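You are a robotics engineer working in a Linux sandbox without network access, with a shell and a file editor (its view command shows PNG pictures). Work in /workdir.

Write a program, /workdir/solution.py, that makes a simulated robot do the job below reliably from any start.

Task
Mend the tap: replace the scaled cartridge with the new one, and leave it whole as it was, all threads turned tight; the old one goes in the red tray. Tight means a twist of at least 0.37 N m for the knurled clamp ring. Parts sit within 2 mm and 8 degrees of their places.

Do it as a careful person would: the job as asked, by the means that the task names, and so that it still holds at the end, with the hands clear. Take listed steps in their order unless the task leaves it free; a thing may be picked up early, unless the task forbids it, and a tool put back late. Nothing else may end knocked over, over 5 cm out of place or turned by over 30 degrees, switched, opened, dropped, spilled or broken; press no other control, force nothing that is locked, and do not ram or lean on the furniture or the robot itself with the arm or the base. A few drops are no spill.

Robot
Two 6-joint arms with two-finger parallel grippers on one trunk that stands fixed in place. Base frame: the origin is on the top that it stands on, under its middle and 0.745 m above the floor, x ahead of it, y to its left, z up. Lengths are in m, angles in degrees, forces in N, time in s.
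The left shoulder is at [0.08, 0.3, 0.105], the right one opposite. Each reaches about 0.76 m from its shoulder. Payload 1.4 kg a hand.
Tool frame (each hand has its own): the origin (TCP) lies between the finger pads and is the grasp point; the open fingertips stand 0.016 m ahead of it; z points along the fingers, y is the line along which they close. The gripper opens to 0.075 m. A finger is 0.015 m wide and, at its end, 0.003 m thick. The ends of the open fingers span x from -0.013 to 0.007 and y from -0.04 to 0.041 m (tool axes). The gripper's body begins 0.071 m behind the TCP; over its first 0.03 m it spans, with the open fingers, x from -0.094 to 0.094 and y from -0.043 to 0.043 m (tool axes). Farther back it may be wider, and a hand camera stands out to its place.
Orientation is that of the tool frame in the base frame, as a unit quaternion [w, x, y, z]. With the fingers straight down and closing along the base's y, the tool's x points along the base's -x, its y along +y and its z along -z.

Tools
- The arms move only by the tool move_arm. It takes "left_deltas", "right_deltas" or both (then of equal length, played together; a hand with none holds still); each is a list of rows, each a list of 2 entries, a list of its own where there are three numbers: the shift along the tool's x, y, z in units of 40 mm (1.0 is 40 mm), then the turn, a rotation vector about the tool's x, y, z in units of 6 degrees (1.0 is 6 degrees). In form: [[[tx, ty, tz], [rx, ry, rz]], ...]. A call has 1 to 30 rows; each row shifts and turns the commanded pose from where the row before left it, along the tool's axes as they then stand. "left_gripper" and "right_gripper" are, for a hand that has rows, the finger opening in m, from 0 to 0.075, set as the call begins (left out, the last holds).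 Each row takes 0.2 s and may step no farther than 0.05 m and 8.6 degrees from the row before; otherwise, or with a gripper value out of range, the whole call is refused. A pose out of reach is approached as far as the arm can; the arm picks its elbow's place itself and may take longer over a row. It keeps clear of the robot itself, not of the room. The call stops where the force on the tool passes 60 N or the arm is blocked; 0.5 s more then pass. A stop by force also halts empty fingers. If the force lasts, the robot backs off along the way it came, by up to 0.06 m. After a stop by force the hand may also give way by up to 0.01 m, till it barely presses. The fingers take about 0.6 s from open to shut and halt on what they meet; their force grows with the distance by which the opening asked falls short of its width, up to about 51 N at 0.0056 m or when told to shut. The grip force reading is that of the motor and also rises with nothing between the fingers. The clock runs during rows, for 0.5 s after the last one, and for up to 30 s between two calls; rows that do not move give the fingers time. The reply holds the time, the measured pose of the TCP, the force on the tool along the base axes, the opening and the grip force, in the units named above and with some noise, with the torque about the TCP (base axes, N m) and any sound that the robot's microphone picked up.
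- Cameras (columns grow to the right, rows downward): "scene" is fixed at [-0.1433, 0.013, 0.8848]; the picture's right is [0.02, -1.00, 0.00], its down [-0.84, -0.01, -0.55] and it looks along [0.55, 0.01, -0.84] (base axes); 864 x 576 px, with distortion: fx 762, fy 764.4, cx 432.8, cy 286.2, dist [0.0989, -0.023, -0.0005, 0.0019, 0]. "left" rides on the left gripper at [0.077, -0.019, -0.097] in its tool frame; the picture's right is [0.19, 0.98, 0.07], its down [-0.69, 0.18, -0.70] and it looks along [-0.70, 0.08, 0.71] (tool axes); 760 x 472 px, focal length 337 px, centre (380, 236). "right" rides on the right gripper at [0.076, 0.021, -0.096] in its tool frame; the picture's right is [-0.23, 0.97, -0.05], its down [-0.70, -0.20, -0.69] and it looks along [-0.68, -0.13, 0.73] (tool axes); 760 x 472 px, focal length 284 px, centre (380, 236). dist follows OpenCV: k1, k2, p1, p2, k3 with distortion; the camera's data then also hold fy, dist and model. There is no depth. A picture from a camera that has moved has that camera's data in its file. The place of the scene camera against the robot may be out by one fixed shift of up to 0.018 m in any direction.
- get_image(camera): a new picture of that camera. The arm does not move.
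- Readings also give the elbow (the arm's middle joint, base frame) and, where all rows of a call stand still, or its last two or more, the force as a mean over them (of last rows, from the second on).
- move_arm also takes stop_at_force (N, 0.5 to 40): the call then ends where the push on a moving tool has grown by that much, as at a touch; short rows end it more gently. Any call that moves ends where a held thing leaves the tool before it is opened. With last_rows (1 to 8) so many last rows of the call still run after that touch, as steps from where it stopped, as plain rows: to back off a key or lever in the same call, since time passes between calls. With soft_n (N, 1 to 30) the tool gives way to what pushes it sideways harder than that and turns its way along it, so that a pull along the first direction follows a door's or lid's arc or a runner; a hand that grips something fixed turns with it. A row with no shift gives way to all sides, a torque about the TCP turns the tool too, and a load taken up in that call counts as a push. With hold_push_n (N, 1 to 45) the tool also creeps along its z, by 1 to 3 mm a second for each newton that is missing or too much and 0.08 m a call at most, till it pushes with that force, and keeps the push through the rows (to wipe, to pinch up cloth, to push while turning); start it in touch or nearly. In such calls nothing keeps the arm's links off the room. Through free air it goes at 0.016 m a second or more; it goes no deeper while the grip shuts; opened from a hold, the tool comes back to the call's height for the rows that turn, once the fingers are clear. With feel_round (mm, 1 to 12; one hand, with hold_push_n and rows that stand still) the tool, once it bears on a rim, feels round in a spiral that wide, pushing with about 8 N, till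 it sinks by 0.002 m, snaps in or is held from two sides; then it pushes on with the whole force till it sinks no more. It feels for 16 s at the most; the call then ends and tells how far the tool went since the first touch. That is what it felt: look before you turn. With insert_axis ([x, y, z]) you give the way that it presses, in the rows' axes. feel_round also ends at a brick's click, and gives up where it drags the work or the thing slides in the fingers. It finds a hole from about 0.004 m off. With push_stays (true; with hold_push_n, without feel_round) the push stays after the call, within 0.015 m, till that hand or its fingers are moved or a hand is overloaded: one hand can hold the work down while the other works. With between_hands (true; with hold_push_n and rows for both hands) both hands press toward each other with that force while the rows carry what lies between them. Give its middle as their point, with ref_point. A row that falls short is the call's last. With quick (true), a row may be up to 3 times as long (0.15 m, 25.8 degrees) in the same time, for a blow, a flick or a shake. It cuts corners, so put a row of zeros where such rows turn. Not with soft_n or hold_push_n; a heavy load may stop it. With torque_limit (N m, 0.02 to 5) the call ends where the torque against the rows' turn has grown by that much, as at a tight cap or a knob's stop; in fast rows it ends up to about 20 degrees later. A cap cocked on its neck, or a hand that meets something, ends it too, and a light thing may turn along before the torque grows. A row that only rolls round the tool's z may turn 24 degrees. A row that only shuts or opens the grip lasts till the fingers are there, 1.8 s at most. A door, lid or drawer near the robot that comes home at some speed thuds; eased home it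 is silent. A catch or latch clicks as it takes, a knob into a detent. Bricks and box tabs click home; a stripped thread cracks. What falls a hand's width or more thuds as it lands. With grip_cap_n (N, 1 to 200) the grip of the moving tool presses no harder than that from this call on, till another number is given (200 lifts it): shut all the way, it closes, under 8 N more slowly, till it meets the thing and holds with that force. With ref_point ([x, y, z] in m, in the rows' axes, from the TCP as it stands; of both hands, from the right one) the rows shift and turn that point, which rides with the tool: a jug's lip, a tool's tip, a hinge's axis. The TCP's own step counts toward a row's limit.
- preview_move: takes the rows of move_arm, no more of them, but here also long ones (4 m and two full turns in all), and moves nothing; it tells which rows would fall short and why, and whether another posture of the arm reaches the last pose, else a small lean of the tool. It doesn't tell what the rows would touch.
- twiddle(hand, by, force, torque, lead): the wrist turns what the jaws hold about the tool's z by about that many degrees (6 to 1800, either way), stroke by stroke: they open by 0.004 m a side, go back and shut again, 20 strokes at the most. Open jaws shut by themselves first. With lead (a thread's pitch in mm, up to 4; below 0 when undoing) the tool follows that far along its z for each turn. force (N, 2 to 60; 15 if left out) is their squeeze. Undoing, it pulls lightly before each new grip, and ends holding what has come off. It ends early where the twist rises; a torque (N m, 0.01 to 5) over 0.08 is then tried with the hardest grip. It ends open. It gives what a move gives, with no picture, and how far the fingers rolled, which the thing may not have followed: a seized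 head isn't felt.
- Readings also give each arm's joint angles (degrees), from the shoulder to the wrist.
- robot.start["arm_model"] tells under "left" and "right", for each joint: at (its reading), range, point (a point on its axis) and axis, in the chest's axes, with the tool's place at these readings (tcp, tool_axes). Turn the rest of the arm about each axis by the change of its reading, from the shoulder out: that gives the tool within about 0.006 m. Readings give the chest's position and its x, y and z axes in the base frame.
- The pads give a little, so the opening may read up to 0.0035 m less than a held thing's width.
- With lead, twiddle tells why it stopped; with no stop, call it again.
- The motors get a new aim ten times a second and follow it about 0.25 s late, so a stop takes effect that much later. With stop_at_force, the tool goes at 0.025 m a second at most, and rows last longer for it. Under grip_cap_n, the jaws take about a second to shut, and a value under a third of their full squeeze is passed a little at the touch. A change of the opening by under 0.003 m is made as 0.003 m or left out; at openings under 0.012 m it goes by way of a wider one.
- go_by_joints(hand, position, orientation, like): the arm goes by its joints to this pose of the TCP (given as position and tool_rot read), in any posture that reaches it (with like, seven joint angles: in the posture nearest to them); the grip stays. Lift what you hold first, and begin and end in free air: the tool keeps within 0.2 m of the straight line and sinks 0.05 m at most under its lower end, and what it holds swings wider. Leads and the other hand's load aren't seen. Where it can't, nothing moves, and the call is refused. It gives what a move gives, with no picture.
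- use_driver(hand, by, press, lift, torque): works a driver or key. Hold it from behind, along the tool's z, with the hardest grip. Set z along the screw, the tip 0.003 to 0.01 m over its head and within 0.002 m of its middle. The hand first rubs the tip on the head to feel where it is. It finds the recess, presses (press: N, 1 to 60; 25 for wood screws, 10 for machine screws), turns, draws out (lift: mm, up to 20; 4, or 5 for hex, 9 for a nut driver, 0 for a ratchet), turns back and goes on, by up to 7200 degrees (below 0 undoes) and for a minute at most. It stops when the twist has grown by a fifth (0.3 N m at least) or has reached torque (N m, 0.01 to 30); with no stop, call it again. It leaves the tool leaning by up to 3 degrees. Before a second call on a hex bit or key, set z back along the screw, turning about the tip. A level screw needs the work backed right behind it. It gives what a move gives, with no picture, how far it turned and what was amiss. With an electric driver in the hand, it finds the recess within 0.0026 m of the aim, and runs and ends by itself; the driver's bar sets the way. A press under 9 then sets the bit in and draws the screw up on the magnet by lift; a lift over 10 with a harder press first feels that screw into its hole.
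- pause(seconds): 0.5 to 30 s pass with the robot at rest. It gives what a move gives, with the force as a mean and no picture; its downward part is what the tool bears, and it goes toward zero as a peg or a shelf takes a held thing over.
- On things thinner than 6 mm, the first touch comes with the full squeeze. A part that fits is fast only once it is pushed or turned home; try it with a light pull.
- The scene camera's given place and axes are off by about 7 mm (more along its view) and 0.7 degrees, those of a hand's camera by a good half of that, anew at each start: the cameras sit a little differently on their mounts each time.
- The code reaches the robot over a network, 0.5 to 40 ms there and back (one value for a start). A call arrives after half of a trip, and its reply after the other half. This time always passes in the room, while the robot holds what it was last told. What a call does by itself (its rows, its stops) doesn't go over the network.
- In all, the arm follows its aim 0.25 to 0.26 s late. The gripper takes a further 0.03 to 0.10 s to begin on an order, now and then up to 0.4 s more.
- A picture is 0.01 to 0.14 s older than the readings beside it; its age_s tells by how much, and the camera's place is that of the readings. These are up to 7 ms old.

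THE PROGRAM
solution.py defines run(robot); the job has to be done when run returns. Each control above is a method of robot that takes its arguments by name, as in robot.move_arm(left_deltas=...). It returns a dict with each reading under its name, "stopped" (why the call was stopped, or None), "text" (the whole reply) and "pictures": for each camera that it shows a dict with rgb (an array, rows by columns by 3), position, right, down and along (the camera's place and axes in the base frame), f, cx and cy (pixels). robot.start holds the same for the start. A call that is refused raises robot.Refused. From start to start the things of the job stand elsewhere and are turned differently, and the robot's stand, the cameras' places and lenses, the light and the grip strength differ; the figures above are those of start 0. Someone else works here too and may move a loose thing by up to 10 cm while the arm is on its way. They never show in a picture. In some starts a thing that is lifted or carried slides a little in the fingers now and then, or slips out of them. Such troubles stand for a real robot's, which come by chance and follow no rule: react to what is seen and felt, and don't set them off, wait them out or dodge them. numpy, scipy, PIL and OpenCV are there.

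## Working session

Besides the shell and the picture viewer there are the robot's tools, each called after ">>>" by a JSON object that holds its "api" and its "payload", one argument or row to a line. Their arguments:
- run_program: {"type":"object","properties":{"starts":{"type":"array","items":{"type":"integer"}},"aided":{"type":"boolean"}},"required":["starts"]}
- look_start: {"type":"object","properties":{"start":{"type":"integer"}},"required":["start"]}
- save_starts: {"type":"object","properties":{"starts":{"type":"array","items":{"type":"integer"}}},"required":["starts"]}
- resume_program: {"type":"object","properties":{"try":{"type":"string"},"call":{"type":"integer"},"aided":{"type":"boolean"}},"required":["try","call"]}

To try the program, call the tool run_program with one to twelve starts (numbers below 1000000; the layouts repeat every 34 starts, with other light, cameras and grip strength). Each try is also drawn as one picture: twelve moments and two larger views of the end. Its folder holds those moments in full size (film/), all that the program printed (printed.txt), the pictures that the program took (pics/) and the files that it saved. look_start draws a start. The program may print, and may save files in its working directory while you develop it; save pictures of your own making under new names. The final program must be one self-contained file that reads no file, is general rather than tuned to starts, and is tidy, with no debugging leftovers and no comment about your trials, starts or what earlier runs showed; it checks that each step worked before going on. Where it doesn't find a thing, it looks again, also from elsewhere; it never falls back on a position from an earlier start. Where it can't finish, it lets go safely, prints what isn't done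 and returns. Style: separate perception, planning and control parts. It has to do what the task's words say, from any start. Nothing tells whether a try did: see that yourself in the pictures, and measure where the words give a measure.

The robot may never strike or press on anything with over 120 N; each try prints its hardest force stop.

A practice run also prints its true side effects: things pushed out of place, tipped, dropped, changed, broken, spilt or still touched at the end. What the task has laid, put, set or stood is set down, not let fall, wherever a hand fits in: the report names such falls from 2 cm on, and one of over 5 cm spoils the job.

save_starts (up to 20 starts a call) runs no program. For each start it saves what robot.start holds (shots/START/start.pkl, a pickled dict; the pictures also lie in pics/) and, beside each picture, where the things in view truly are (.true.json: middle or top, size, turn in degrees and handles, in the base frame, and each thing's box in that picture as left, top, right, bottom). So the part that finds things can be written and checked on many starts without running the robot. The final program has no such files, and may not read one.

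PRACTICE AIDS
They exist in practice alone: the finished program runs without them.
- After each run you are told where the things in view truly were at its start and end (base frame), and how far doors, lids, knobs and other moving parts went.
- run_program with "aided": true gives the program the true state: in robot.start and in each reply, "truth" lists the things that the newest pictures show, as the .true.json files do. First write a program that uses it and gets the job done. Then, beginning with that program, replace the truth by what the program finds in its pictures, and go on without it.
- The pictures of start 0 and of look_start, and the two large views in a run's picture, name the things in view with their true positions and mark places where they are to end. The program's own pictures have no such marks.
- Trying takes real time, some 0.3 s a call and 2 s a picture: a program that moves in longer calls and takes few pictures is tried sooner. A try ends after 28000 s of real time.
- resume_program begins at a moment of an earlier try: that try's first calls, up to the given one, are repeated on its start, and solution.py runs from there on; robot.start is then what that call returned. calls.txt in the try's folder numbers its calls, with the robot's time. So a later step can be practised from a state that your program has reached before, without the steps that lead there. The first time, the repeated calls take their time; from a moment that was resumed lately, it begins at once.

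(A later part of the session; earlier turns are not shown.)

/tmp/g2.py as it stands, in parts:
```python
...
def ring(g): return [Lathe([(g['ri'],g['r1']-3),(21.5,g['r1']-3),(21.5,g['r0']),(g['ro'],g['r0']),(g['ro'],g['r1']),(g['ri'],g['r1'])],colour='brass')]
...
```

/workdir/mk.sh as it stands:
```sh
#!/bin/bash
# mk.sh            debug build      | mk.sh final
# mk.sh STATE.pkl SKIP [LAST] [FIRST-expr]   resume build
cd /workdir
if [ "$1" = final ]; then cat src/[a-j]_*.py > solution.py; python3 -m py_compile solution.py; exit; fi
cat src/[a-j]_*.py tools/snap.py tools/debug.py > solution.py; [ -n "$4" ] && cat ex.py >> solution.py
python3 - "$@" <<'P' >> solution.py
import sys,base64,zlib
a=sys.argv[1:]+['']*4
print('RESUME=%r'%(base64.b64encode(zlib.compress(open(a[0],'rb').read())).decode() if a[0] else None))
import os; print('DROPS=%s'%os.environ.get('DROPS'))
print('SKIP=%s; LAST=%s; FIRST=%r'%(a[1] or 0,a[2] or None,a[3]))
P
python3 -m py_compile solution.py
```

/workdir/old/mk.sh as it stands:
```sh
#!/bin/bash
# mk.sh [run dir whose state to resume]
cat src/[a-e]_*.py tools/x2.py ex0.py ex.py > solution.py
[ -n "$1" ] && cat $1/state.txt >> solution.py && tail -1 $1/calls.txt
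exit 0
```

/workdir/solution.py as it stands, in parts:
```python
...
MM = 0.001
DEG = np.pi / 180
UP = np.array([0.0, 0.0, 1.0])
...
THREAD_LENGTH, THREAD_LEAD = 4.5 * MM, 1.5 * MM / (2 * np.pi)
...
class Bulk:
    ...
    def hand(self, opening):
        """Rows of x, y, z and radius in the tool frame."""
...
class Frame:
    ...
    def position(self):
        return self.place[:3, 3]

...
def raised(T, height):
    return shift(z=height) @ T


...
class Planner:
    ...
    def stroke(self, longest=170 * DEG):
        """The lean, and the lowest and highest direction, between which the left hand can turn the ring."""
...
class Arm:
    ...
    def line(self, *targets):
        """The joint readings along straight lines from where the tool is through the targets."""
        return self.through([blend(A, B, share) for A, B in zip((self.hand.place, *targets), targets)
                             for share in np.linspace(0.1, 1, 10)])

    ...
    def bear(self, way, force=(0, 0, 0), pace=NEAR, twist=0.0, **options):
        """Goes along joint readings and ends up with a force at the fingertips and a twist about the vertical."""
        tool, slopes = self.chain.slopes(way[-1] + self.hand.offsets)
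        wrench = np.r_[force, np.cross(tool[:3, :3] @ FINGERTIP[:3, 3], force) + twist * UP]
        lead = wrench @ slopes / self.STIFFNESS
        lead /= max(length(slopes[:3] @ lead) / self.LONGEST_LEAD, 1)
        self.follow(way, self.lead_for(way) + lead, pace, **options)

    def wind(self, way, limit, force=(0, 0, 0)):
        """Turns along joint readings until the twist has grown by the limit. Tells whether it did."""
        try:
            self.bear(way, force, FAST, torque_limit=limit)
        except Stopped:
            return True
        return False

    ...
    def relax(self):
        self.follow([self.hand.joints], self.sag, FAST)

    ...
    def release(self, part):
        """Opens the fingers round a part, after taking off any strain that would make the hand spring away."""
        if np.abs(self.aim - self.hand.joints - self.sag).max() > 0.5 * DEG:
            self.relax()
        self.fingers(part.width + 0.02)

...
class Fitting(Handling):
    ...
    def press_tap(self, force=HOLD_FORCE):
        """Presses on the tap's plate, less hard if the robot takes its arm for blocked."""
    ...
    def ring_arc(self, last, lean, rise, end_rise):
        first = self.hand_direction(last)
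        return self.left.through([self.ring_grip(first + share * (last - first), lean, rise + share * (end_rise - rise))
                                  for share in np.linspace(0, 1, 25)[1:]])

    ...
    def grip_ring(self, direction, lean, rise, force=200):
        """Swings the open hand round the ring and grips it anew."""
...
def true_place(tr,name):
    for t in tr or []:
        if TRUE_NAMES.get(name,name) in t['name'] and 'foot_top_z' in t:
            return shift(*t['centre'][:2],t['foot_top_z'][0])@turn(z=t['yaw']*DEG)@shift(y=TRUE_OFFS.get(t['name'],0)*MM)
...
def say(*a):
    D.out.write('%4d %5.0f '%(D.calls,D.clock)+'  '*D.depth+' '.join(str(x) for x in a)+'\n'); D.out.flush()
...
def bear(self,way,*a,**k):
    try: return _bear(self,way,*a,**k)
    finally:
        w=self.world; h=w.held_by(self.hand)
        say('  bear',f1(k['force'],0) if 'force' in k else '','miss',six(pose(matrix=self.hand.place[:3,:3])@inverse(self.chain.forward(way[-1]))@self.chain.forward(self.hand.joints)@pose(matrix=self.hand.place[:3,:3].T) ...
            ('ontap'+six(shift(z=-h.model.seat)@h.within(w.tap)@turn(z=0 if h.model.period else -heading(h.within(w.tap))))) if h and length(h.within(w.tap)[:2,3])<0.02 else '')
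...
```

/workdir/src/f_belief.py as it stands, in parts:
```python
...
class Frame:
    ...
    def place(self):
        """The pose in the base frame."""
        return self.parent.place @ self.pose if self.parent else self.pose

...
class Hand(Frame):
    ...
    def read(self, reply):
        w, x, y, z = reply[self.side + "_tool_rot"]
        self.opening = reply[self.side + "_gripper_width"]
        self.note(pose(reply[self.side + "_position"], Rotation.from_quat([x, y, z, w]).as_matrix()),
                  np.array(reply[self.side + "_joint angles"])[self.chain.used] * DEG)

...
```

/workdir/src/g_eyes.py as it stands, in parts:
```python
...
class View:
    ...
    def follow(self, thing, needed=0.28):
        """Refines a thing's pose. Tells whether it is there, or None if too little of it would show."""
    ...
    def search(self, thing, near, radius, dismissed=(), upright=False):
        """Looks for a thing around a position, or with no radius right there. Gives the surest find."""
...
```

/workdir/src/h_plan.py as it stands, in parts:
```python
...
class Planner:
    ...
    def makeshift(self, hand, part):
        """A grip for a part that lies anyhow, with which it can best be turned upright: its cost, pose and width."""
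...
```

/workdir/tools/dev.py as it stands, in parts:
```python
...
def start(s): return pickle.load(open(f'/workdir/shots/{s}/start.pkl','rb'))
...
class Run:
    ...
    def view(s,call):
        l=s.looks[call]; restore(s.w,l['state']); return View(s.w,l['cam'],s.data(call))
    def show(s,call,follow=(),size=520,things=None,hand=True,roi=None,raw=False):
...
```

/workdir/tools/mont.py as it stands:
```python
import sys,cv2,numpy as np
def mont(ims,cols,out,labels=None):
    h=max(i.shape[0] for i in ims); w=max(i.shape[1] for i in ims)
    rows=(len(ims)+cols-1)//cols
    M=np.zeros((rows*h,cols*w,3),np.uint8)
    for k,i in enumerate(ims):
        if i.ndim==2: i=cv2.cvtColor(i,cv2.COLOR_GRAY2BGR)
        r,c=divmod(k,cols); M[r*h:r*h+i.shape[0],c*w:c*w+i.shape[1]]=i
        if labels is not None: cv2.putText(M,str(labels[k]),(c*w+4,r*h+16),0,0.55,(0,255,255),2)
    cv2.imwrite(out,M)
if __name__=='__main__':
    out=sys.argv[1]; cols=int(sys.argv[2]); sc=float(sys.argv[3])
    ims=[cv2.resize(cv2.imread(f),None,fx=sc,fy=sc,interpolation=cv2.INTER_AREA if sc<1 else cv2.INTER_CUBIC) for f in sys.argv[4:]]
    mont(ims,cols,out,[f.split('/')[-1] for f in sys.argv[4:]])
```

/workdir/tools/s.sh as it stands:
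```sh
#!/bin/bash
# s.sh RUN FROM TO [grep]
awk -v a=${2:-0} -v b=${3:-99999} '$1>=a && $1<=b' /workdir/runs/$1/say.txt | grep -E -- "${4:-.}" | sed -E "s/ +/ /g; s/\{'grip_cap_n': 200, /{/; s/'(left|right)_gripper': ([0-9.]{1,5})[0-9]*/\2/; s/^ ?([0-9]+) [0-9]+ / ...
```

```bash
cd /workdir; grep '!!' runs/029_start*/say.txt | grep -v "torque\|twist\|cannot be found\|Dropped\|Stopped test" | sed 's/runs.029_start//; s/say.txt//; s/  */ /g' | cut -c1-130 | uniq; W=130 tools/s.sh 029_start2 0 700 'see l tap' | awk '{s=$0; sub(/.*err/,"",s); if(s!=l) print $1,s; l=s}' | tail -22 | tr '\n' ' '
```

```text
0/: 31 50 !! TEST DROP lever ['take_off', 'pull_off']
0/: 211 654 !! TEST DROP old cartridge ['take_off', 'pull_off']
2/: 34 55 !! TEST DROP lever ['set_down', 'travel']
2/: 123 230 !! TEST DROP clamp ring ['take_off', 'unscrew_ring']
2/: 269 437 !! TEST DROP clamp ring ['put_on', 'line_up']
2/: 543 832 !! TROUBLE Trouble the lever does not go on
2/: 604 919 !! TROUBLE Trouble the lever does not go on
2/: 668 1009 !! TROUBLE Trouble the lever does not go on
2/: 732 1099 !! TROUBLE Trouble the lever does not go on
2/: 795 1189 !! TROUBLE Trouble the lever does not go on
2/: 860 1281 !! TROUBLE Trouble the lever does not go on
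2/: 925 1371 !! TROUBLE Trouble the lever does not go on
2/: 990 1461 !! TROUBLE Trouble the lever does not go on
31/: 135 214 !! TEST DROP old cartridge ['set_down', 'travel']
31/: 163 269 !! TEST DROP new cartridge ['fetch', 'pick_up']
32/: 130 255 !! TEST DROP clamp ring ['park', 'set_down']
32/: 159 287 !! TEST DROP old cartridge ['take_off', 'pull_off']
33/: 34 55 !! TEST DROP lever ['set_down', 'travel']
33/: 164 298 !! TROUBLE Missing the new cartridge is not where it was
33/: 354 586 !! TEST DROP lever ['park', 'set_down']
4/: 133 206 !! TEST DROP old cartridge ['set_down', 'travel']
4/: 206 331 !! TEST DROP clamp ring ['line_up', 'travel']
4/: 324 517 !! TROUBLE Missing the clamp ring is not where it was
4/: 384 593 !! TROUBLE Missing the clamp ring is not where it was
4/: 445 669 !! TROUBLE Missing the clamp ring is not where it was
4/: 504 743 !! TROUBLE Missing the clamp ring is not where it was
4/: 563 818 !! TROUBLE Missing the clamp ring is not where it was
4/: 620 892 !! TROUBLE Missing the clamp ring is not where it was
4/: 623 895 !! TROUBLE Stopped a pose was out of reach
9/: 109 182 !! TEST DROP clamp ring ['park', 'set_down']
9/: 150 242 !! TEST DROP old cartridge ['discard', 'set_down']
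9/: 183 303 !! TEST DROP new cartridge ['line_up', 'travel']
280 [-1 -12 -1 -1] 282 [-0 -12 -1 -1] 290 [-0 -11 -2 -2] 323 [-0 -8 -2 -117] 342 [-2 -10 -2 -117] 345 [-1 -9 -1 -117] 359 [0 -10 -1 -117] 365 [1 -10 -1 -117] 384 [1 -9 -1 -117] 411 [2 -10 -1 -119] 425 [2 -10 -1 -118] 436 [1 -9 -1 -118] 462 [1 -9 -1 -119] 486 [0 -9 -1 -119] 547 [0 -8 -1 -119] 557 [1 -8 -1 -119] 608 [1 -8 -1 -120] 611 [1 -8 -1 -121] 656 [0 -8 -1 -121] 675 [1 -8 -1 -122] 678 [1 -8 -1 -121] 699 [0 -8 -1 -121] 
```

```bash
cd /workdir && W=170 tools/s.sh 029_start2 273 326 | grep -v ">rest\|None n0" | cut -c1-150 | head -75
```

```text
273 . go_b r 0 [357.1 78.1 33.7] w0.0 g34 F [2 1 4] Tz0.04 
273 !! TROUBLE Dropped the clamp ring slipped out of the fingers
273 >recover _
273 >get_clear
274 l 4 [362.9 120.0 202.5] w0.0 g39 F [-3 2 -2] Tz-0.01 
275 r 1 [358.1 77.7 34.2] w0.0 g34 F [0 0 1] Tz0.00 
276 r 5 [356.0 40.6 79.5] w0.0 g34 F [1 1 -0] Tz-0.05 
277 r 13 {0.075} [313.7 -382.0 201.2] w74.9 g0 F [0 -0 -2] Tz-0.02 
278 l 8 {0.075} [289.0 391.1 199.3] w75.0 g0 F [2 -0 2] Tz0.06 
278 >seek clamp ring _ 0.25
278 >inspect clamp ring
279 l 8 {0.075} [346.8 155.7 197.2] w75.0 g0 F [-1 2 -1] Tz0.01 
280 see l tap 0.70/0.70 n406 d[-0.4 0.6 -0.5 0 0.1 -0.2] err[-1 -12 -1 -1]
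280 see l red tray 0.86/0.86 n87 d[0.0 -0.4 -0.1 0 0 -0.2] err[-9 -10 -2 -1]
280 see l old cartridge 0.63/0.64 n249 d[0.6 0.6 -0.2 0 -0.1 0.2] err[-8 -11 -2 -2]
280 see l leaflet 0.68/0.68 n313 d[-0.5 -0.9 -0.1 -0.1 0 0.1] err[6 -14 -0 -2]
280 see l clamp ring 0.70/0.71 n162 d[0.1 0.5 -0.4 1.1 -0.3 0.0] ontap[0.5 -0.7 4.5 -0.3 0.1 0.0] TRUE[-0 0 4 0 0 -27]
281 l 7 {0.075} [325.4 132.8 200.9] w75.0 g0 F [-2 2 -3] Tz-0.02 
282 see l tap 0.64/0.64 n406 d[-0.3 2.0 -0.2 0.2 0.1 0.1] err[-0 -12 -1 -1]
282 see l grey tray 0.92/0.92 n164 d[-0.2 2.0 -0.7 0.1 0.1 0.2] err[5 -6 -3 -2]
282 see l lever 0.66/0.66 n285 d[0.4 0.9 -0.2 0 0 -0.3] err[7 -8 -2 -1]
282 see l leaflet 0.68/0.67 n348 d[0.0 -0.3 0.2 0 0 -0.0] err[6 -14 -0 -2]
282 see l clamp ring 0.71/0.71 n162 d[-0.1 0.2 -0.1 1.0 0.2 0.0] ontap[1.3 -0.8 4.6 0.1 0.4 0.0] TRUE[-0 0 4 0 0 -27]
282 >put_on clamp ring
282 >put_aside clamp ring
282 >take_off clamp ring
282 >hold_tap
283 r 12 {0.0} [351.6 22.7 92.8] w0.0 g36 F [-1 -1 2] Tz0.04 
284 see r tap 0.55/0.55 n685 d[-1.4 -0.4 0.2 0.1 0.2 0.0] err[-0 -11 -2 -2]
285 r 6 [355.6 70.9 41.5] w0.0 g36 F [2 1 -0] Tz0.03 
286 see r tap 0.46/0.46 n599 d[-0.9 0.8 1.6 0 0.2 -0.0] err[-0 -11 -2 -1]
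287 r 6 [358.8 77.7 33.7] w0.0 g36 F [-0 -0 1] Tz-0.01 
287 bear miss [2.8 1.9 9.3 1.3 -0.9 0.1] 
288 r 10 [354.5 75.1 24.4] w0.0 g36 F [-1 0 21] Tz-0.08 
288 bear miss [-5.2 -3.0 -8.7 -1.3 1.4 -0.4] 
288 >unscrew_ring
288 >reach_ring 1.484 0.2793 0.0045
289 l 7 {0.075} [348.5 130.8 169.5] w75.0 g0 F [-4 2 -2] Tz0.07 
290 see l tap 0.60/0.60 n553 d[-2.1 0.1 -1.5 -0.1 0.3 -0.0] err[-0 -11 -2 -2]
291 l 4 [364.3 122.3 134.3] w75.0 g0 F [0 1 1] Tz-0.01 
291 >grip_ring 0.0005397 0.2793 0.0045
292 l 12 [366.3 120.9 124.2] w75.0 g0 F [2 -1 1] Tz0.02 
293 see l tap 0.60/0.60 n644 d[2.0 0.3 -0.1 0.1 -0.3 -0.4] err[-0 -11 -2 -2]
293 see l clamp ring 0.59/0.60 n158 d[-0.4 -0.3 -0.5 0.1 0.3 0.0] ontap[-0.1 -0.1 3.7 0 0.3 -0.0] TRUE[-0 0 4 0 0 -27]
294 l 1 {0.0} [366.3 121.5 124.1] w49.1 g50 F [2 -1 1] Tz-0.05 
295 l 22 {'torque_limit': 0.3} [361.3 121.3 124.0] w49.1 g50 F [-5 -0 1] Tz0.04 !! stopped in row 3 (left hand): the torque grew by the amount asked; 
296 . go_b l 0 [361.1 121.0 124.1] w49.1 g50 F [-2 -0 -1] Tz0.04 
297 . go_b r 0 [358.0 77.5 34.5] w0.0 g37 F [0 -0 0] Tz0.02 
297 bear miss [1.0 -2.1 -1.5 -2.9 0.8 -164.4] 
297 >twist_ring 0.64
298 r 14 [353.0 73.1 18.4] w0.0 g36 F [0 -0 27] Tz0.06 
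298 bear miss [-7.6 -5.5 -14.1 -2.1 2.5 -0.5] 
299 l 1 [361.3 121.3 123.9] w49.1 g50 F [-2 1 -0] Tz-0.04 
299 bear miss [0.3 0.3 -0.2 0.1 0 0.3] 
300 l 1 [361.0 121.3 124.1] w49.1 g50 F [-2 0 -1] Tz-0.07 
300 bear miss [0.0 0.3 0 0.1 0 0.8] 
301 l 1 [361.0 121.4 124.1] w49.1 g50 F [-1 -0 -0] Tz-0.08 
301 bear miss [0.1 0.4 0 0.1 -0.1 1.9] 
302 l 1 [361.0 121.5 124.1] w49.1 g50 F [-0 -1 1] Tz-0.18 
302 bear miss [0.1 0.5 0 0.2 0 1.8] 
303 l 1 [361.0 121.6 123.9] w49.1 g50 F [-3 1 -0] Tz-0.74 
303 bear miss [0.2 0.6 -0.1 0.1 -0.1 -0.1] 
304 l 1 [361.0 121.6 124.0] w49.1 g50 F [-2 2 -1] Tz-0.66 
304 bear miss [0.2 0.6 0 0.1 -0.1 -0.3] 
305 l 1 [361.0 121.3 123.9] w49.1 g50 F [-1 -0 -0] Tz0.02 
306 r 4 [354.0 74.0 24.7] w0.0 g36 F [-0 -0 22] Tz0.01 
306 bear miss [-5.8 -4.1 -8.2 -1.6 1.8 -0.4] 
306 >twist_ring 1.28
307 r 4 [353.2 72.6 18.8] w0.0 g36 F [1 2 27] Tz0.05 
307 bear miss [-7.3 -6.1 -13.8 -2.3 2.1 -0.4] 
308 l 1 [361.1 121.5 124.1] w49.1 g50 F [-0 -1 -1] Tz-0.53 
308 bear miss [0.1 0.2 0.2 0 0.0 0.0] 
309 l 1 [361.0 121.7 124.0] w49.1 g50 F [2 -2 0] Tz-0.77 
309 bear miss [0.0 0.4 0.1 0 0.1 -0.2] 
310 l 1 [360.6 121.5 124.1] w49.1 g50 F [5 -2 2] Tz-0.69 
```

```bash
cd /workdir && export OMP_NUM_THREADS=1 OPENBLAS_NUM_THREADS=1; grep -h ">twist_ring [0-9]" runs/02[3-9]*/say.txt | wc -l; W=130 tools/s.sh 029_start2 310 350 'see . tap|move l' | cut -c1-100 | head -24; ls runs/029_start2/state* | tr '\n' ' ' | sed 's/runs.029_start2.state_//g; s/.pkl//g'; cat > ex.py <<'E'
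def ex(j):
    w=j.world; L,R=j.arms; ring=w.ring
    j.press_tap(); start=L.hand.place
    for f in (2.5,4,6,9,12,16):
        L.bear(L.line(raised(start,5*MM)),f*UP)
        if L.hand.position[2]>start[2,3]+6*MM: say('FREE',f); return
    L.relax(); lean,low,high=j.plan.stroke()
    L.release(ring); j.grip_ring(low+60*DEG,lean,THREAD_LENGTH)
    say('in',L.wind(j.ring_arc(low,lean,THREAD_LENGTH,THREAD_LENGTH),0.3))
    say('out',L.wind(j.ring_arc(high,lean,THREAD_LENGTH,THREAD_LENGTH),0.3)); start=L.hand.place
    for f in (2.5,4,6,9):
        L.bear(L.line(raised(start,5*MM)),f*UP)
        if L.hand.position[2]>start[2,3]+6*MM: say('FREE',f); return
E
./mk.sh runs/029_start2/state_297.pkl 9 "" "[('x',ex,j)]"; echo "Job.withdraw=lambda s:0" >> solution.py
```

```text
14
310 l 1 [360.6 121.5 124.1] w49.1 g50 F [5 -2 2] Tz-0.69 
311 l 1 [360.1 121.3 123.9] w49.2 g50 F [-2 -2 -0] Tz-0.85 
312 l 1 [359.5 120.4 123.8] w49.2 g50 F [-3 0 -0] Tz-0.89 
313 l 1 [359.7 120.1 123.8] w49.2 g50 F [-2 -1 -0] Tz-0.89 
314 l 1 [359.0 120.0 123.7] w49.2 g50 F [-6 0 1] Tz-0.87 
315 l 1 [358.6 119.7 123.8] w49.2 g50 F [-3 -1 -0] Tz-0.91 
316 l 1 [358.2 119.6 123.8] w49.2 g50 F [-1 -2 0] Tz-1.02 
317 l 1 [357.9 119.5 123.7] w49.2 g50 F [-8 1 -2] Tz-0.93 
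318 l 2 [357.5 118.5 123.9] w49.2 g49 F [1 -1 2] Tz0.06 
320 l 19 [351.9 102.7 122.9] w49.1 g50 F [-6 2 -6] Tz-1.01 
321 l 3 [351.9 101.2 131.4] w49.0 g49 F [3 -3 1] Tz-0.01 
322 l 11 [363.2 123.8 174.6] w49.0 g50 F [3 -2 0] Tz0.06 
323 see l tap 0.15/0.47 n636 d[18.9 -1.4 -0.4 -0.2 0.1 6.9] err[-0 -8 -2 -117]
324 l 7 [361.0 249.2 52.5] w49.0 g49 F [-1 0 -2] Tz0.02 
326 l 4 [361.9 251.4 15.6] w49.0 g48 F [-1 -0 -0] Tz0.01 
327 l 4 [361.5 251.2 8.0] w49.0 g48 F [-0 -0 2] Tz0.00 
328 l 1 [361.5 251.2 8.3] w49.0 g49 F [-1 -0 -1] Tz-0.03 
329 l 1 {0.069} [361.9 251.0 8.3] w68.9 g0 F [1 -0 0] Tz0.00 
330 l 3 [362.1 251.5 30.5] w68.9 g0 F [-5 -0 -1] Tz0.03 
331 l 3 {0.075} [354.4 261.1 53.5] w74.9 g0 F [2 0 0] Tz0.02 
333 l 8 {0.075} [368.4 273.9 55.1] w74.9 g0 F [-1 -0 -1] Tz0.05 
335 l 4 {0.074} [364.9 251.4 26.3] w74.9 g0 F [-0 1 1] Tz-0.01 
337 l 2 [365.2 248.5 10.2] w74.9 g0 F [0 1 1] Tz-0.01 
338 l 1 {0.0} [365.1 249.0 10.2] w49.2 g50 F [2 0 1] Tz0.01 
0 1008 11 127 168 204 221 228 257 265 273 297 306 332 340 351 360 38 413 426 434 442 47 476 484 492 543 544 545 553 604 608 609 617 668 672 673 681 732 736 737 74 744 795 800 801 809 860 865 866 874 925 930 931 939 
```

>>> {"api": "resume_program", "payload": {
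  "try": "029_start2",
  "call": 297,
  "aided": true
}}

```text
start 2: the program ran to its end; ended at 503 s after 16 calls; force stops 0; side effects: mt body is still touched; mt knurled ring is still touched; picture: runs/030_start2/film.png
truly, at the start (base frame, m): spare basin mixer middle [0.334, 0.132, 0.051], turned -115.0 degrees; new cartridge middle [0.219, 0.317, 0.029], turned -60.0 degrees; dome cover middle [0.363, 0.118, 0.111], turned -115.0 degrees; mixer lever middle [0.333, 0.133, 0.148], turned -115.0 degrees; lever plug middle [0.363, 0.118, 0.158], turned -115.0 degrees; mixer leaflet middle [0.544, 0.254, 0.123], turned -84.0 degrees; grey spares tray middle [0.271, 0.372, -0.003], turned -77.0 degrees; red tray middle [0.316, -0.099, 0.005], turned -74.0 degrees; orange t-shirt middle [0.534, -0.066, 0.013], its own corners (two of the hem, then the upper outer ends) [[0.583, -0.041, -0.006], [0.53, -0.072, -0.008], [0.498, -0.006, -0.008], [0.583, -0.179, -0.008]], the middle of its top edge [0.49, -0.103, -0.007], 22% lying open
truly, at the end (base frame, m): spare basin mixer middle [0.328, 0.127, 0.051], turned -107.0 degrees; new cartridge middle [0.357, 0.118, 0.111], turned -108.0 degrees; knurled clamp ring middle [0.359, 0.117, 0.119], turned -28.0 degrees; dome cover middle [0.147, 0.051, 0.007], turned -158.0 degrees; mixer lever middle [0.316, 0.369, 0.012], turned -77.0 degrees; lever plug middle [0.348, 0.376, 0.021], turned -77.0 degrees; scaled cartridge middle [0.312, -0.095, 0.029], turned -138.0 degrees; red tray top [0.316, -0.099, -0.005], turned -74.0 degrees; red tray middle [0.316, -0.099, 0.005], turned -74.0 degrees; orange t-shirt middle [0.534, -0.066, 0.013], its own corners (two of the hem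, then the upper outer ends) [[0.583, -0.041, -0.006], [0.53, -0.072, -0.008], [0.498, -0.006, -0.008], [0.583, -0.179, -0.008]], the middle of its top edge [0.49, -0.103, -0.007], 22% lying open; mixer leaflet middle [0.544, 0.254, 0.123], turned -84.0 degrees; grey spares tray middle [0.272, 0.372, -0.003], turned -77.0 degrees
The tap is mended.
```

```bash
cd /workdir && W=150 tools/s.sh 030_start2 0 999 | grep -v "bear miss"; W=130 tools/s.sh 029_start4 206 326 '>|search|!!|see . clamp|\{0.0\}' | grep -v ">rest"
```

```text
297 >attempt ex _
298 r 11 [353.8 74.3 24.3] w0.0 g36 F [-0 -0 22] Tz-0.02 
299 l 2 [360.8 120.6 124.5] w49.1 g50 F [-4 2 -5] Tz0.02 
300 l 1 [361.0 120.9 124.9] w49.1 g50 F [-4 1 -7] Tz0.02 
301 l 1 [361.1 120.5 125.0] w49.1 g49 F [-4 2 -7] Tz-0.02 
302 l 1 [361.1 121.0 125.1] w49.1 g50 F [-8 4 -14] Tz-0.02 
303 l 1 [361.3 120.2 125.7] w49.1 g50 F [-2 0 -13] Tz-0.01 
304 l 1 [361.2 120.6 126.0] w49.1 g50 F [-5 1 -18] Tz0.00 
305 l 2 [361.2 120.7 124.0] w49.1 g50 F [-6 2 -2] Tz0.02 
306 l 1 {0.069} [361.1 120.3 123.9] w69.1 g0 F [1 -1 0] Tz-0.04 
306 >grip_ring 1.053 0.2793 0.0045
307 l 8 [363.5 122.0 124.8] w69.1 g0 F [-3 1 -2] Tz-0.06 
308 see l tap 0.42/0.53 n607 d[2.5 -3.7 0 0.2 0.4 9.1] err[-1 -10 -2 -2]
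308 see l clamp ring 0.65/0.65 n154 d[0.2 0.2 -0.6 -0.3 0.1 0.0] ontap[0.0 0 4.0 -0.2 0 0.0] TRUE[1 -0 4 0 0 -32]
309 l 3 [359.5 121.3 125.2] w69.1 g0 F [4 -2 3] Tz0.01 
310 l 1 {0.0} [358.2 119.7 124.8] w48.8 g50 F [-3 1 0] Tz-0.03 
311 l 9 {'torque_limit': 0.3} [360.7 120.3 124.7] w48.8 g50 F [-2 0 -0] Tz0.03 
311 in False
312 l 22 {'torque_limit': 0.3} [356.4 116.8 125.4] w48.8 g50 F [-1 2 0] Tz-0.04 
312 out False
313 l 2 [357.5 116.0 131.7] w48.8 g50 F [2 0 -1] Tz0.00 
313 FREE 2.5
313 END cpu 1
206 !! TEST DROP clamp ring ['line_up', 'travel']
210 !! TROUBLE Dropped the clamp ring slipped out of the fingers
210 >recover _
210 >get_clear
214 >seek clamp ring _ 0.25
214 >inspect clamp ring
216 see l clamp ring 0.39/0.39 n200 d[0.2 2.1 0.3 -0.3 0.7 0.0] ontap[-1.9 8.3 33.6 -37.6 3.4 0.0] TRUE[124 -70 -110 0 0 -31]
224 search scene clamp ring 0.62 [150 -57 -13 25 -17 -77]
224 see s clamp ring 0.74/0.74 n197 d[0.4 0.1 -9.2 1.3 -0.6 -0.0] err[9 5 -17 0]
224 >inspect clamp ring
226 search right clamp ring 0.52 [144 -60 12 -179 0 1]
226 see r clamp ring 0.57/0.57 n272 d[0 0 0 0 0 -0.0] err[-1 1 16 -0]
228 search right clamp ring 0.49 [146 -58 12 -179 -0 2]
228 see r clamp ring 0.53/0.53 n265 d[0.2 0.2 -0.2 0.6 -0.2 -0.0] err[1 3 16 -0]
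228 >put_on clamp ring
228 >fetch clamp ring
228 >pick_up clamp ring _ choose_grip
229 >grasp left clamp ring grip_anyhow
231 see l clamp ring 0.61/0.61 n233 d[0.6 2.9 -1.2 -0.6 1.0 -0.3] err[1 3 16 0]
233 see l clamp ring 0.56/0.56 n211 d[-0.7 0.8 -1.3 -0.1 0.2 0.2] err[1 3 16 0]
234 >close_on left clamp ring _
236 >park left clamp ring left
236 >set_down left clamp ring _
238 see l clamp ring 0.57/0.57 n208 d[0.1 0.2 -1.1 -0.9 0.1 -0.1] held[-5.0 0.1 4.8 168.4 0 -63.5]
244 >inspect clamp ring
246 search left clamp ring 0.59 [339 208 12 -180 -0 0]
246 see l clamp ring 0.64/0.64 n264 d[0.0 0 0 0 0 -0.0] err[-7 9 12 -0]
248 search left clamp ring 0.58 [338 209 15 180 0 0]
248 see l clamp ring 0.63/0.63 n274 d[0.0 0 0.0 0 0 0.0] err[-8 10 15 -0]
249 see l clamp ring 0.62/0.62 n274 d[0.0 -0.1 0 0 0.0 -0.0] err[-8 10 15 0]
249 >pick_up clamp ring _ choose_grip
250 >grasp left clamp ring grip_anyhow
252 see l clamp ring 0.68/0.69 n240 d[-2.5 1.5 -1.1 -0.2 -0.1 0.1] err[-8 10 16 -0]
254 see l clamp ring 0.60/0.60 n234 d[-1.0 0.9 -0.4 0.1 0 0.2] err[-8 10 16 0]
255 >close_on left clamp ring _
257 >park left clamp ring left
257 >set_down left clamp ring _
259 see l clamp ring 0.56/0.56 n227 d[0.0 -0.1 -0.4 1.0 0.3 0.0] held[5.2 0 4.9 171.2 0.1 54.8]
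265 >inspect clamp ring
267 search left clamp ring 0.58 [330 167 23 85 36 36]
267 see l clamp ring 0.62/0.62 n274 d[0.0 0 0 0 0 0.0] err[-11 14 29 0]
269 search left clamp ring 0.54 [332 166 21 85 36 36]
269 see l clamp ring 0.59/0.59 n271 d[-0.1 -0.1 0 -0.1 0.1 0.0] err[-9 13 27 -0]
270 see l clamp ring 0.60/0.60 n271 d[0.0 0 0 0 0.1 0.0] err[-9 13 27 -0]
270 >pick_up clamp ring _ choose_grip
271 >grasp right clamp ring grip_anyhow
273 see r clamp ring 0.57/0.58 n183 d[-4.0 4.3 -2.7 0.4 -0.2 -0.9] err[-9 13 27 0]
276 see r clamp ring 0.56/0.56 n183 d[-1.1 1.7 0.1 0.1 -0.2 -0.1] err[-9 13 27 0]
282 see r clamp ring 0.58/0.58 n183 d[-1.0 1.3 -0.4 0.1 -0.1 -0.2] err[-9 12 27 -0]
284 see r clamp ring 0.56/0.56 n182 d[-0.9 0 -0.4 0 0 -0.2] err[-9 12 27 -0]
290 see r clamp ring 0.55/0.55 n183 d[-0.9 2.0 -0.2 0.1 0 -0.2] err[-9 12 27 -0]
294 see r clamp ring 0.55/0.56 n182 d[-0.4 0.8 1.9 0 -0.2 -0.1] err[-9 12 27 -0]
300 see r clamp ring 0.56/0.56 n183 d[-0.2 1.7 0.1 0 0 0.1] err[-9 12 27 0]
302 see r clamp ring 0.56/0.56 n182 d[-0.6 0.1 0.1 0 0 -0.1] err[-9 12 27 0]
308 see r clamp ring 0.56/0.56 n183 d[-0.9 1.4 -0.4 0.1 0 -0.2] err[-9 12 27 -0]
311 see r clamp ring 0.55/0.55 n182 d[-1.0 0.6 -0.6 0.1 0 -0.2] err[-9 12 27 -0]
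317 see r clamp ring 0.54/0.54 n183 d[-0.5 1.2 0.2 0 -0.1 -0.1] err[-9 12 27 -0]
320 see r clamp ring 0.57/0.57 n182 d[-0.9 0.5 -1.7 0 0.2 -0.1] err[-10 12 27 -0]
324 !! TROUBLE Missing the clamp ring is not where it was
324 >recover _
324 >get_clear
325 >seek clamp ring _ 0.25
326 search scene clamp ring 0.23 [325 162 13 47 10 3]
```

```bash
cd /workdir && export OMP_NUM_THREADS=1 OPENBLAS_NUM_THREADS=1; for f in runs/02[5-9]*/say.txt; do awk '/>twist_ring [0-9]/{on=1; printf "%s: ",substr(FILENAME,6,11); next} on&&/gripper|>/{on=0; print ""} on&&/move l/{sub(/.*Tz/,""); printf "%s ",$1}' $f; done | cut -c1-110; W=130 tools/s.sh 029_start4 272 281 'move'; cat > /tmp/t1.py <<'E'
exec(open('/workdir/tools/dev.py').read())
F=[]
_b=best_fit
def best_fit(*a,**k):
    f=_b(*a,**k); F.append(f); return f
for n in sys.argv[1:]:
    r=Run(n); o={'l':[],'r':[]}
    for l in open('runs/%s/say.txt'%n):
        if re.search('see [lr] tap True',l):
            c=int(l.split()[0])
            if c>450 or c%2: continue
            v=r.view(c); F.clear(); v.follow(r.w.tap); f=max(F,key=lambda f:f.merit); o[l.split()[3]].append('%d'%(f.all_round*100)+('*' if n=='029_start2' and c>320 else ''))
    print(n,'L',*o['l'],'R',*o['r'])
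E
sed -i '1i import re' /tmp/t1.py; (python3 /tmp/t1.py 029_start2 029_start5 026_start21 026_start17 > /tmp/o1 2>&1 & python3 /tmp/t1.py 027_start30 029_start9 029_start31 025_start14 > /tmp/o2 2>&1; wait); cat /tmp/o1 /tmp/o2
```

```text
025_start1/: 0.16 0.30 0.54 0.58 0.06 0.24 0.09 0.31 0.19 0.23 0.32 0.41 0.22 0.26 0.30 0.30 0.20 0.34 0.18 -0
025_start11: 0.18 0.21 0.45 0.45 0.51 0.53 0.41 0.57 0.46 0.61 0.49 0.46 0.61 0.52 0.62 0.16 0.13 
025_start12: 0.13 0.14 0.23 0.21 0.34 0.39 0.45 0.50 0.59 0.69 0.01 0.01 
025_start14: 0.30 0.24 0.35 0.23 0.36 0.35 0.42 0.60 
025_start14: 0.15 0.44 0.14 0.43 0.24 0.29 0.51 0.19 0.33 0.35 0.33 0.38 0.22 0.46 0.32 0.52 0.30 0.61 0.25 0.
025_start15: -0.04 0.14 0.37 0.61 0.59 0.65 0.05 0.02 
025_start6/: 0.19 0.31 0.34 0.34 0.41 0.64 0.12 0.01 
029_start2/: -0.04 -0.07 -0.08 -0.18 -0.74 -0.66 0.02 029_start2/: -0.53 -0.77 -0.69 -0.85 -0.89 -0.89 -0.87 -
272 r 24 {0.075} [346.7 144.5 77.4] w74.9 g0 F [5 3 0] Tz0.03 
274 r 1 [342.9 142.7 74.6] w74.9 g0 F [-7 -4 -0] Tz0.01 
275 r 3 {0.074} [346.9 147.1 50.6] w74.9 g0 F [2 0 1] Tz0.02 
277 r 2 [347.2 147.8 40.9] w74.9 g0 F [4 2 5] Tz0.18 
278 r 1 [346.8 147.6 41.9] w74.9 g0 F [7 3 2] Tz0.01 
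279 r 1 [347.0 147.4 41.5] w74.9 g0 F [3 0 4] Tz0.14 
280 r 4 [344.5 145.1 71.2] w74.9 g0 F [2 1 -1] Tz0.02 
281 r 1 {0.075} [344.0 144.6 75.1] w74.9 g0 F [-2 -2 -1] Tz0.00 
029_start2 L 41 50 47 47 48 51 47 52 54 61 59 69 69 72 70 67 59 50 32* 21* 33* 25* 24* 23* 23* 23* 23* 45* 35* R 48 41 51 40 40 41 40 48 37 23* 22* 23*
029_start5 L 50 48 33 54 56 48 45 44 41 41 39 46 48 38 34 42 36 42 42 R 39 39 39 39 39 33 39 31 37 37
026_start21 L 51 47 43 46 48 48 56 59 63 53 51 72 63 63 58 47 55 51 58 61 57 46 43 45 43 R 39 39 39 42 41 39 38 40 44 44 44
026_start17 L 51 41 45 46 40 43 42 40 48 52 53 64 62 52 52 49 55 44 47 47 46 49 58 60 58 51 40 38 39 43 48 64 55 56 R 42 35 32 31 30 28
027_start30 L 47 46 40 46 60 58 50 67 64 63 62 61 54 54 56 57 47 60 47 47 49 47 47 52 R 41 38 27 31 28 28 30 28
029_start9 L 60 59 43 48 50 57 48 47 60 57 65 56 37 49 63 64 62 51 47 51 50 50 50 52 52 50 48 59 45 44 53 R 47 36 45 44 39 38 40 31 36 35 38 42 41 34
029_start31 L 50 49 49 49 60 61 67 63 56 54 49 53 53 51 55 63 52 47 46 51 46 R 62 49 52 51 42 40 41 37 34 38 35 43 34 38 39
025_start14 L 50 45 47 48 60 63 62 74 67 67 50 51 39 47 48 47 49 49 51 52 59 48 46 42 48 R 45 41 38 38 38 36 35 46 45
```

```bash
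cd /workdir && export OMP_NUM_THREADS=1 OPENBLAS_NUM_THREADS=1; cat > /tmp/t1.py <<'E'
exec(open('/workdir/tools/dev.py').read())
r=Run('029_start4'); ims=[r.show(276,size=500,follow=['ring'])]
P=Planner(r.w); c,g,wd=P.makeshift(r.w.right,r.w.ring); G=r.w.ring.place@g; print(c,G.round(3),r.w.right.place.round(3),r.w.ring.middle,r.w.table.position,P.makeshift(r.w.left,r.w.ring)[0],sep='\n')
ims.append(r.show(273,size=500,follow=['ring']))
for n,a in ((32,163),(0,215)):
    r=Run('029_start%d'%n); c=min(k for k in r.looks if k>a); d=[t for t in r.looks[c]['truth'] if t['name']=='scaled cartridge'][0]; print(n,c,{k:v for k,v in d.items() if k in('centre','tilt','yaw','foot_top_z')},true_place(r.looks[c]['truth'],'tap')[:3,3]*1000)
    ims.append(r.show(c,size=500,raw=True))
ims=[np.asarray(i) for i in ims]
cv2.imwrite('/tmp/a.png',np.vstack([np.hstack(ims[:2]),np.hstack(ims[2:])])[...,::-1])
E
python3 /tmp/t1.py
```

```text
3.301723496314752
[[-0.53  0.69 -0.49  0.34]
 [ 0.41  0.71  0.57  0.15]
 [ 0.75  0.1  -0.66  0.03]
 [ 0.    0.    0.    1.  ]]
[[-0.53  0.69 -0.49  0.34]
 [ 0.41  0.71  0.57  0.15]
 [ 0.75  0.1  -0.66  0.04]
 [ 0.    0.    0.    1.  ]]
[0.34 0.16 0.02]
[ 0.    0.   -0.01]
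inf
32 169 {'centre': [0.315, 0.159, 0.134], 'yaw': -96.0, 'tilt': 58, 'foot_top_z': [0.097, 0.17]} [334.96 158.33  -5.  ]
0 221 {'centre': [0.323, 0.05, 0.14], 'yaw': -117.0, 'tilt': 26, 'foot_top_z': [0.099, 0.181]} [333.21  56.65  -5.  ]
```

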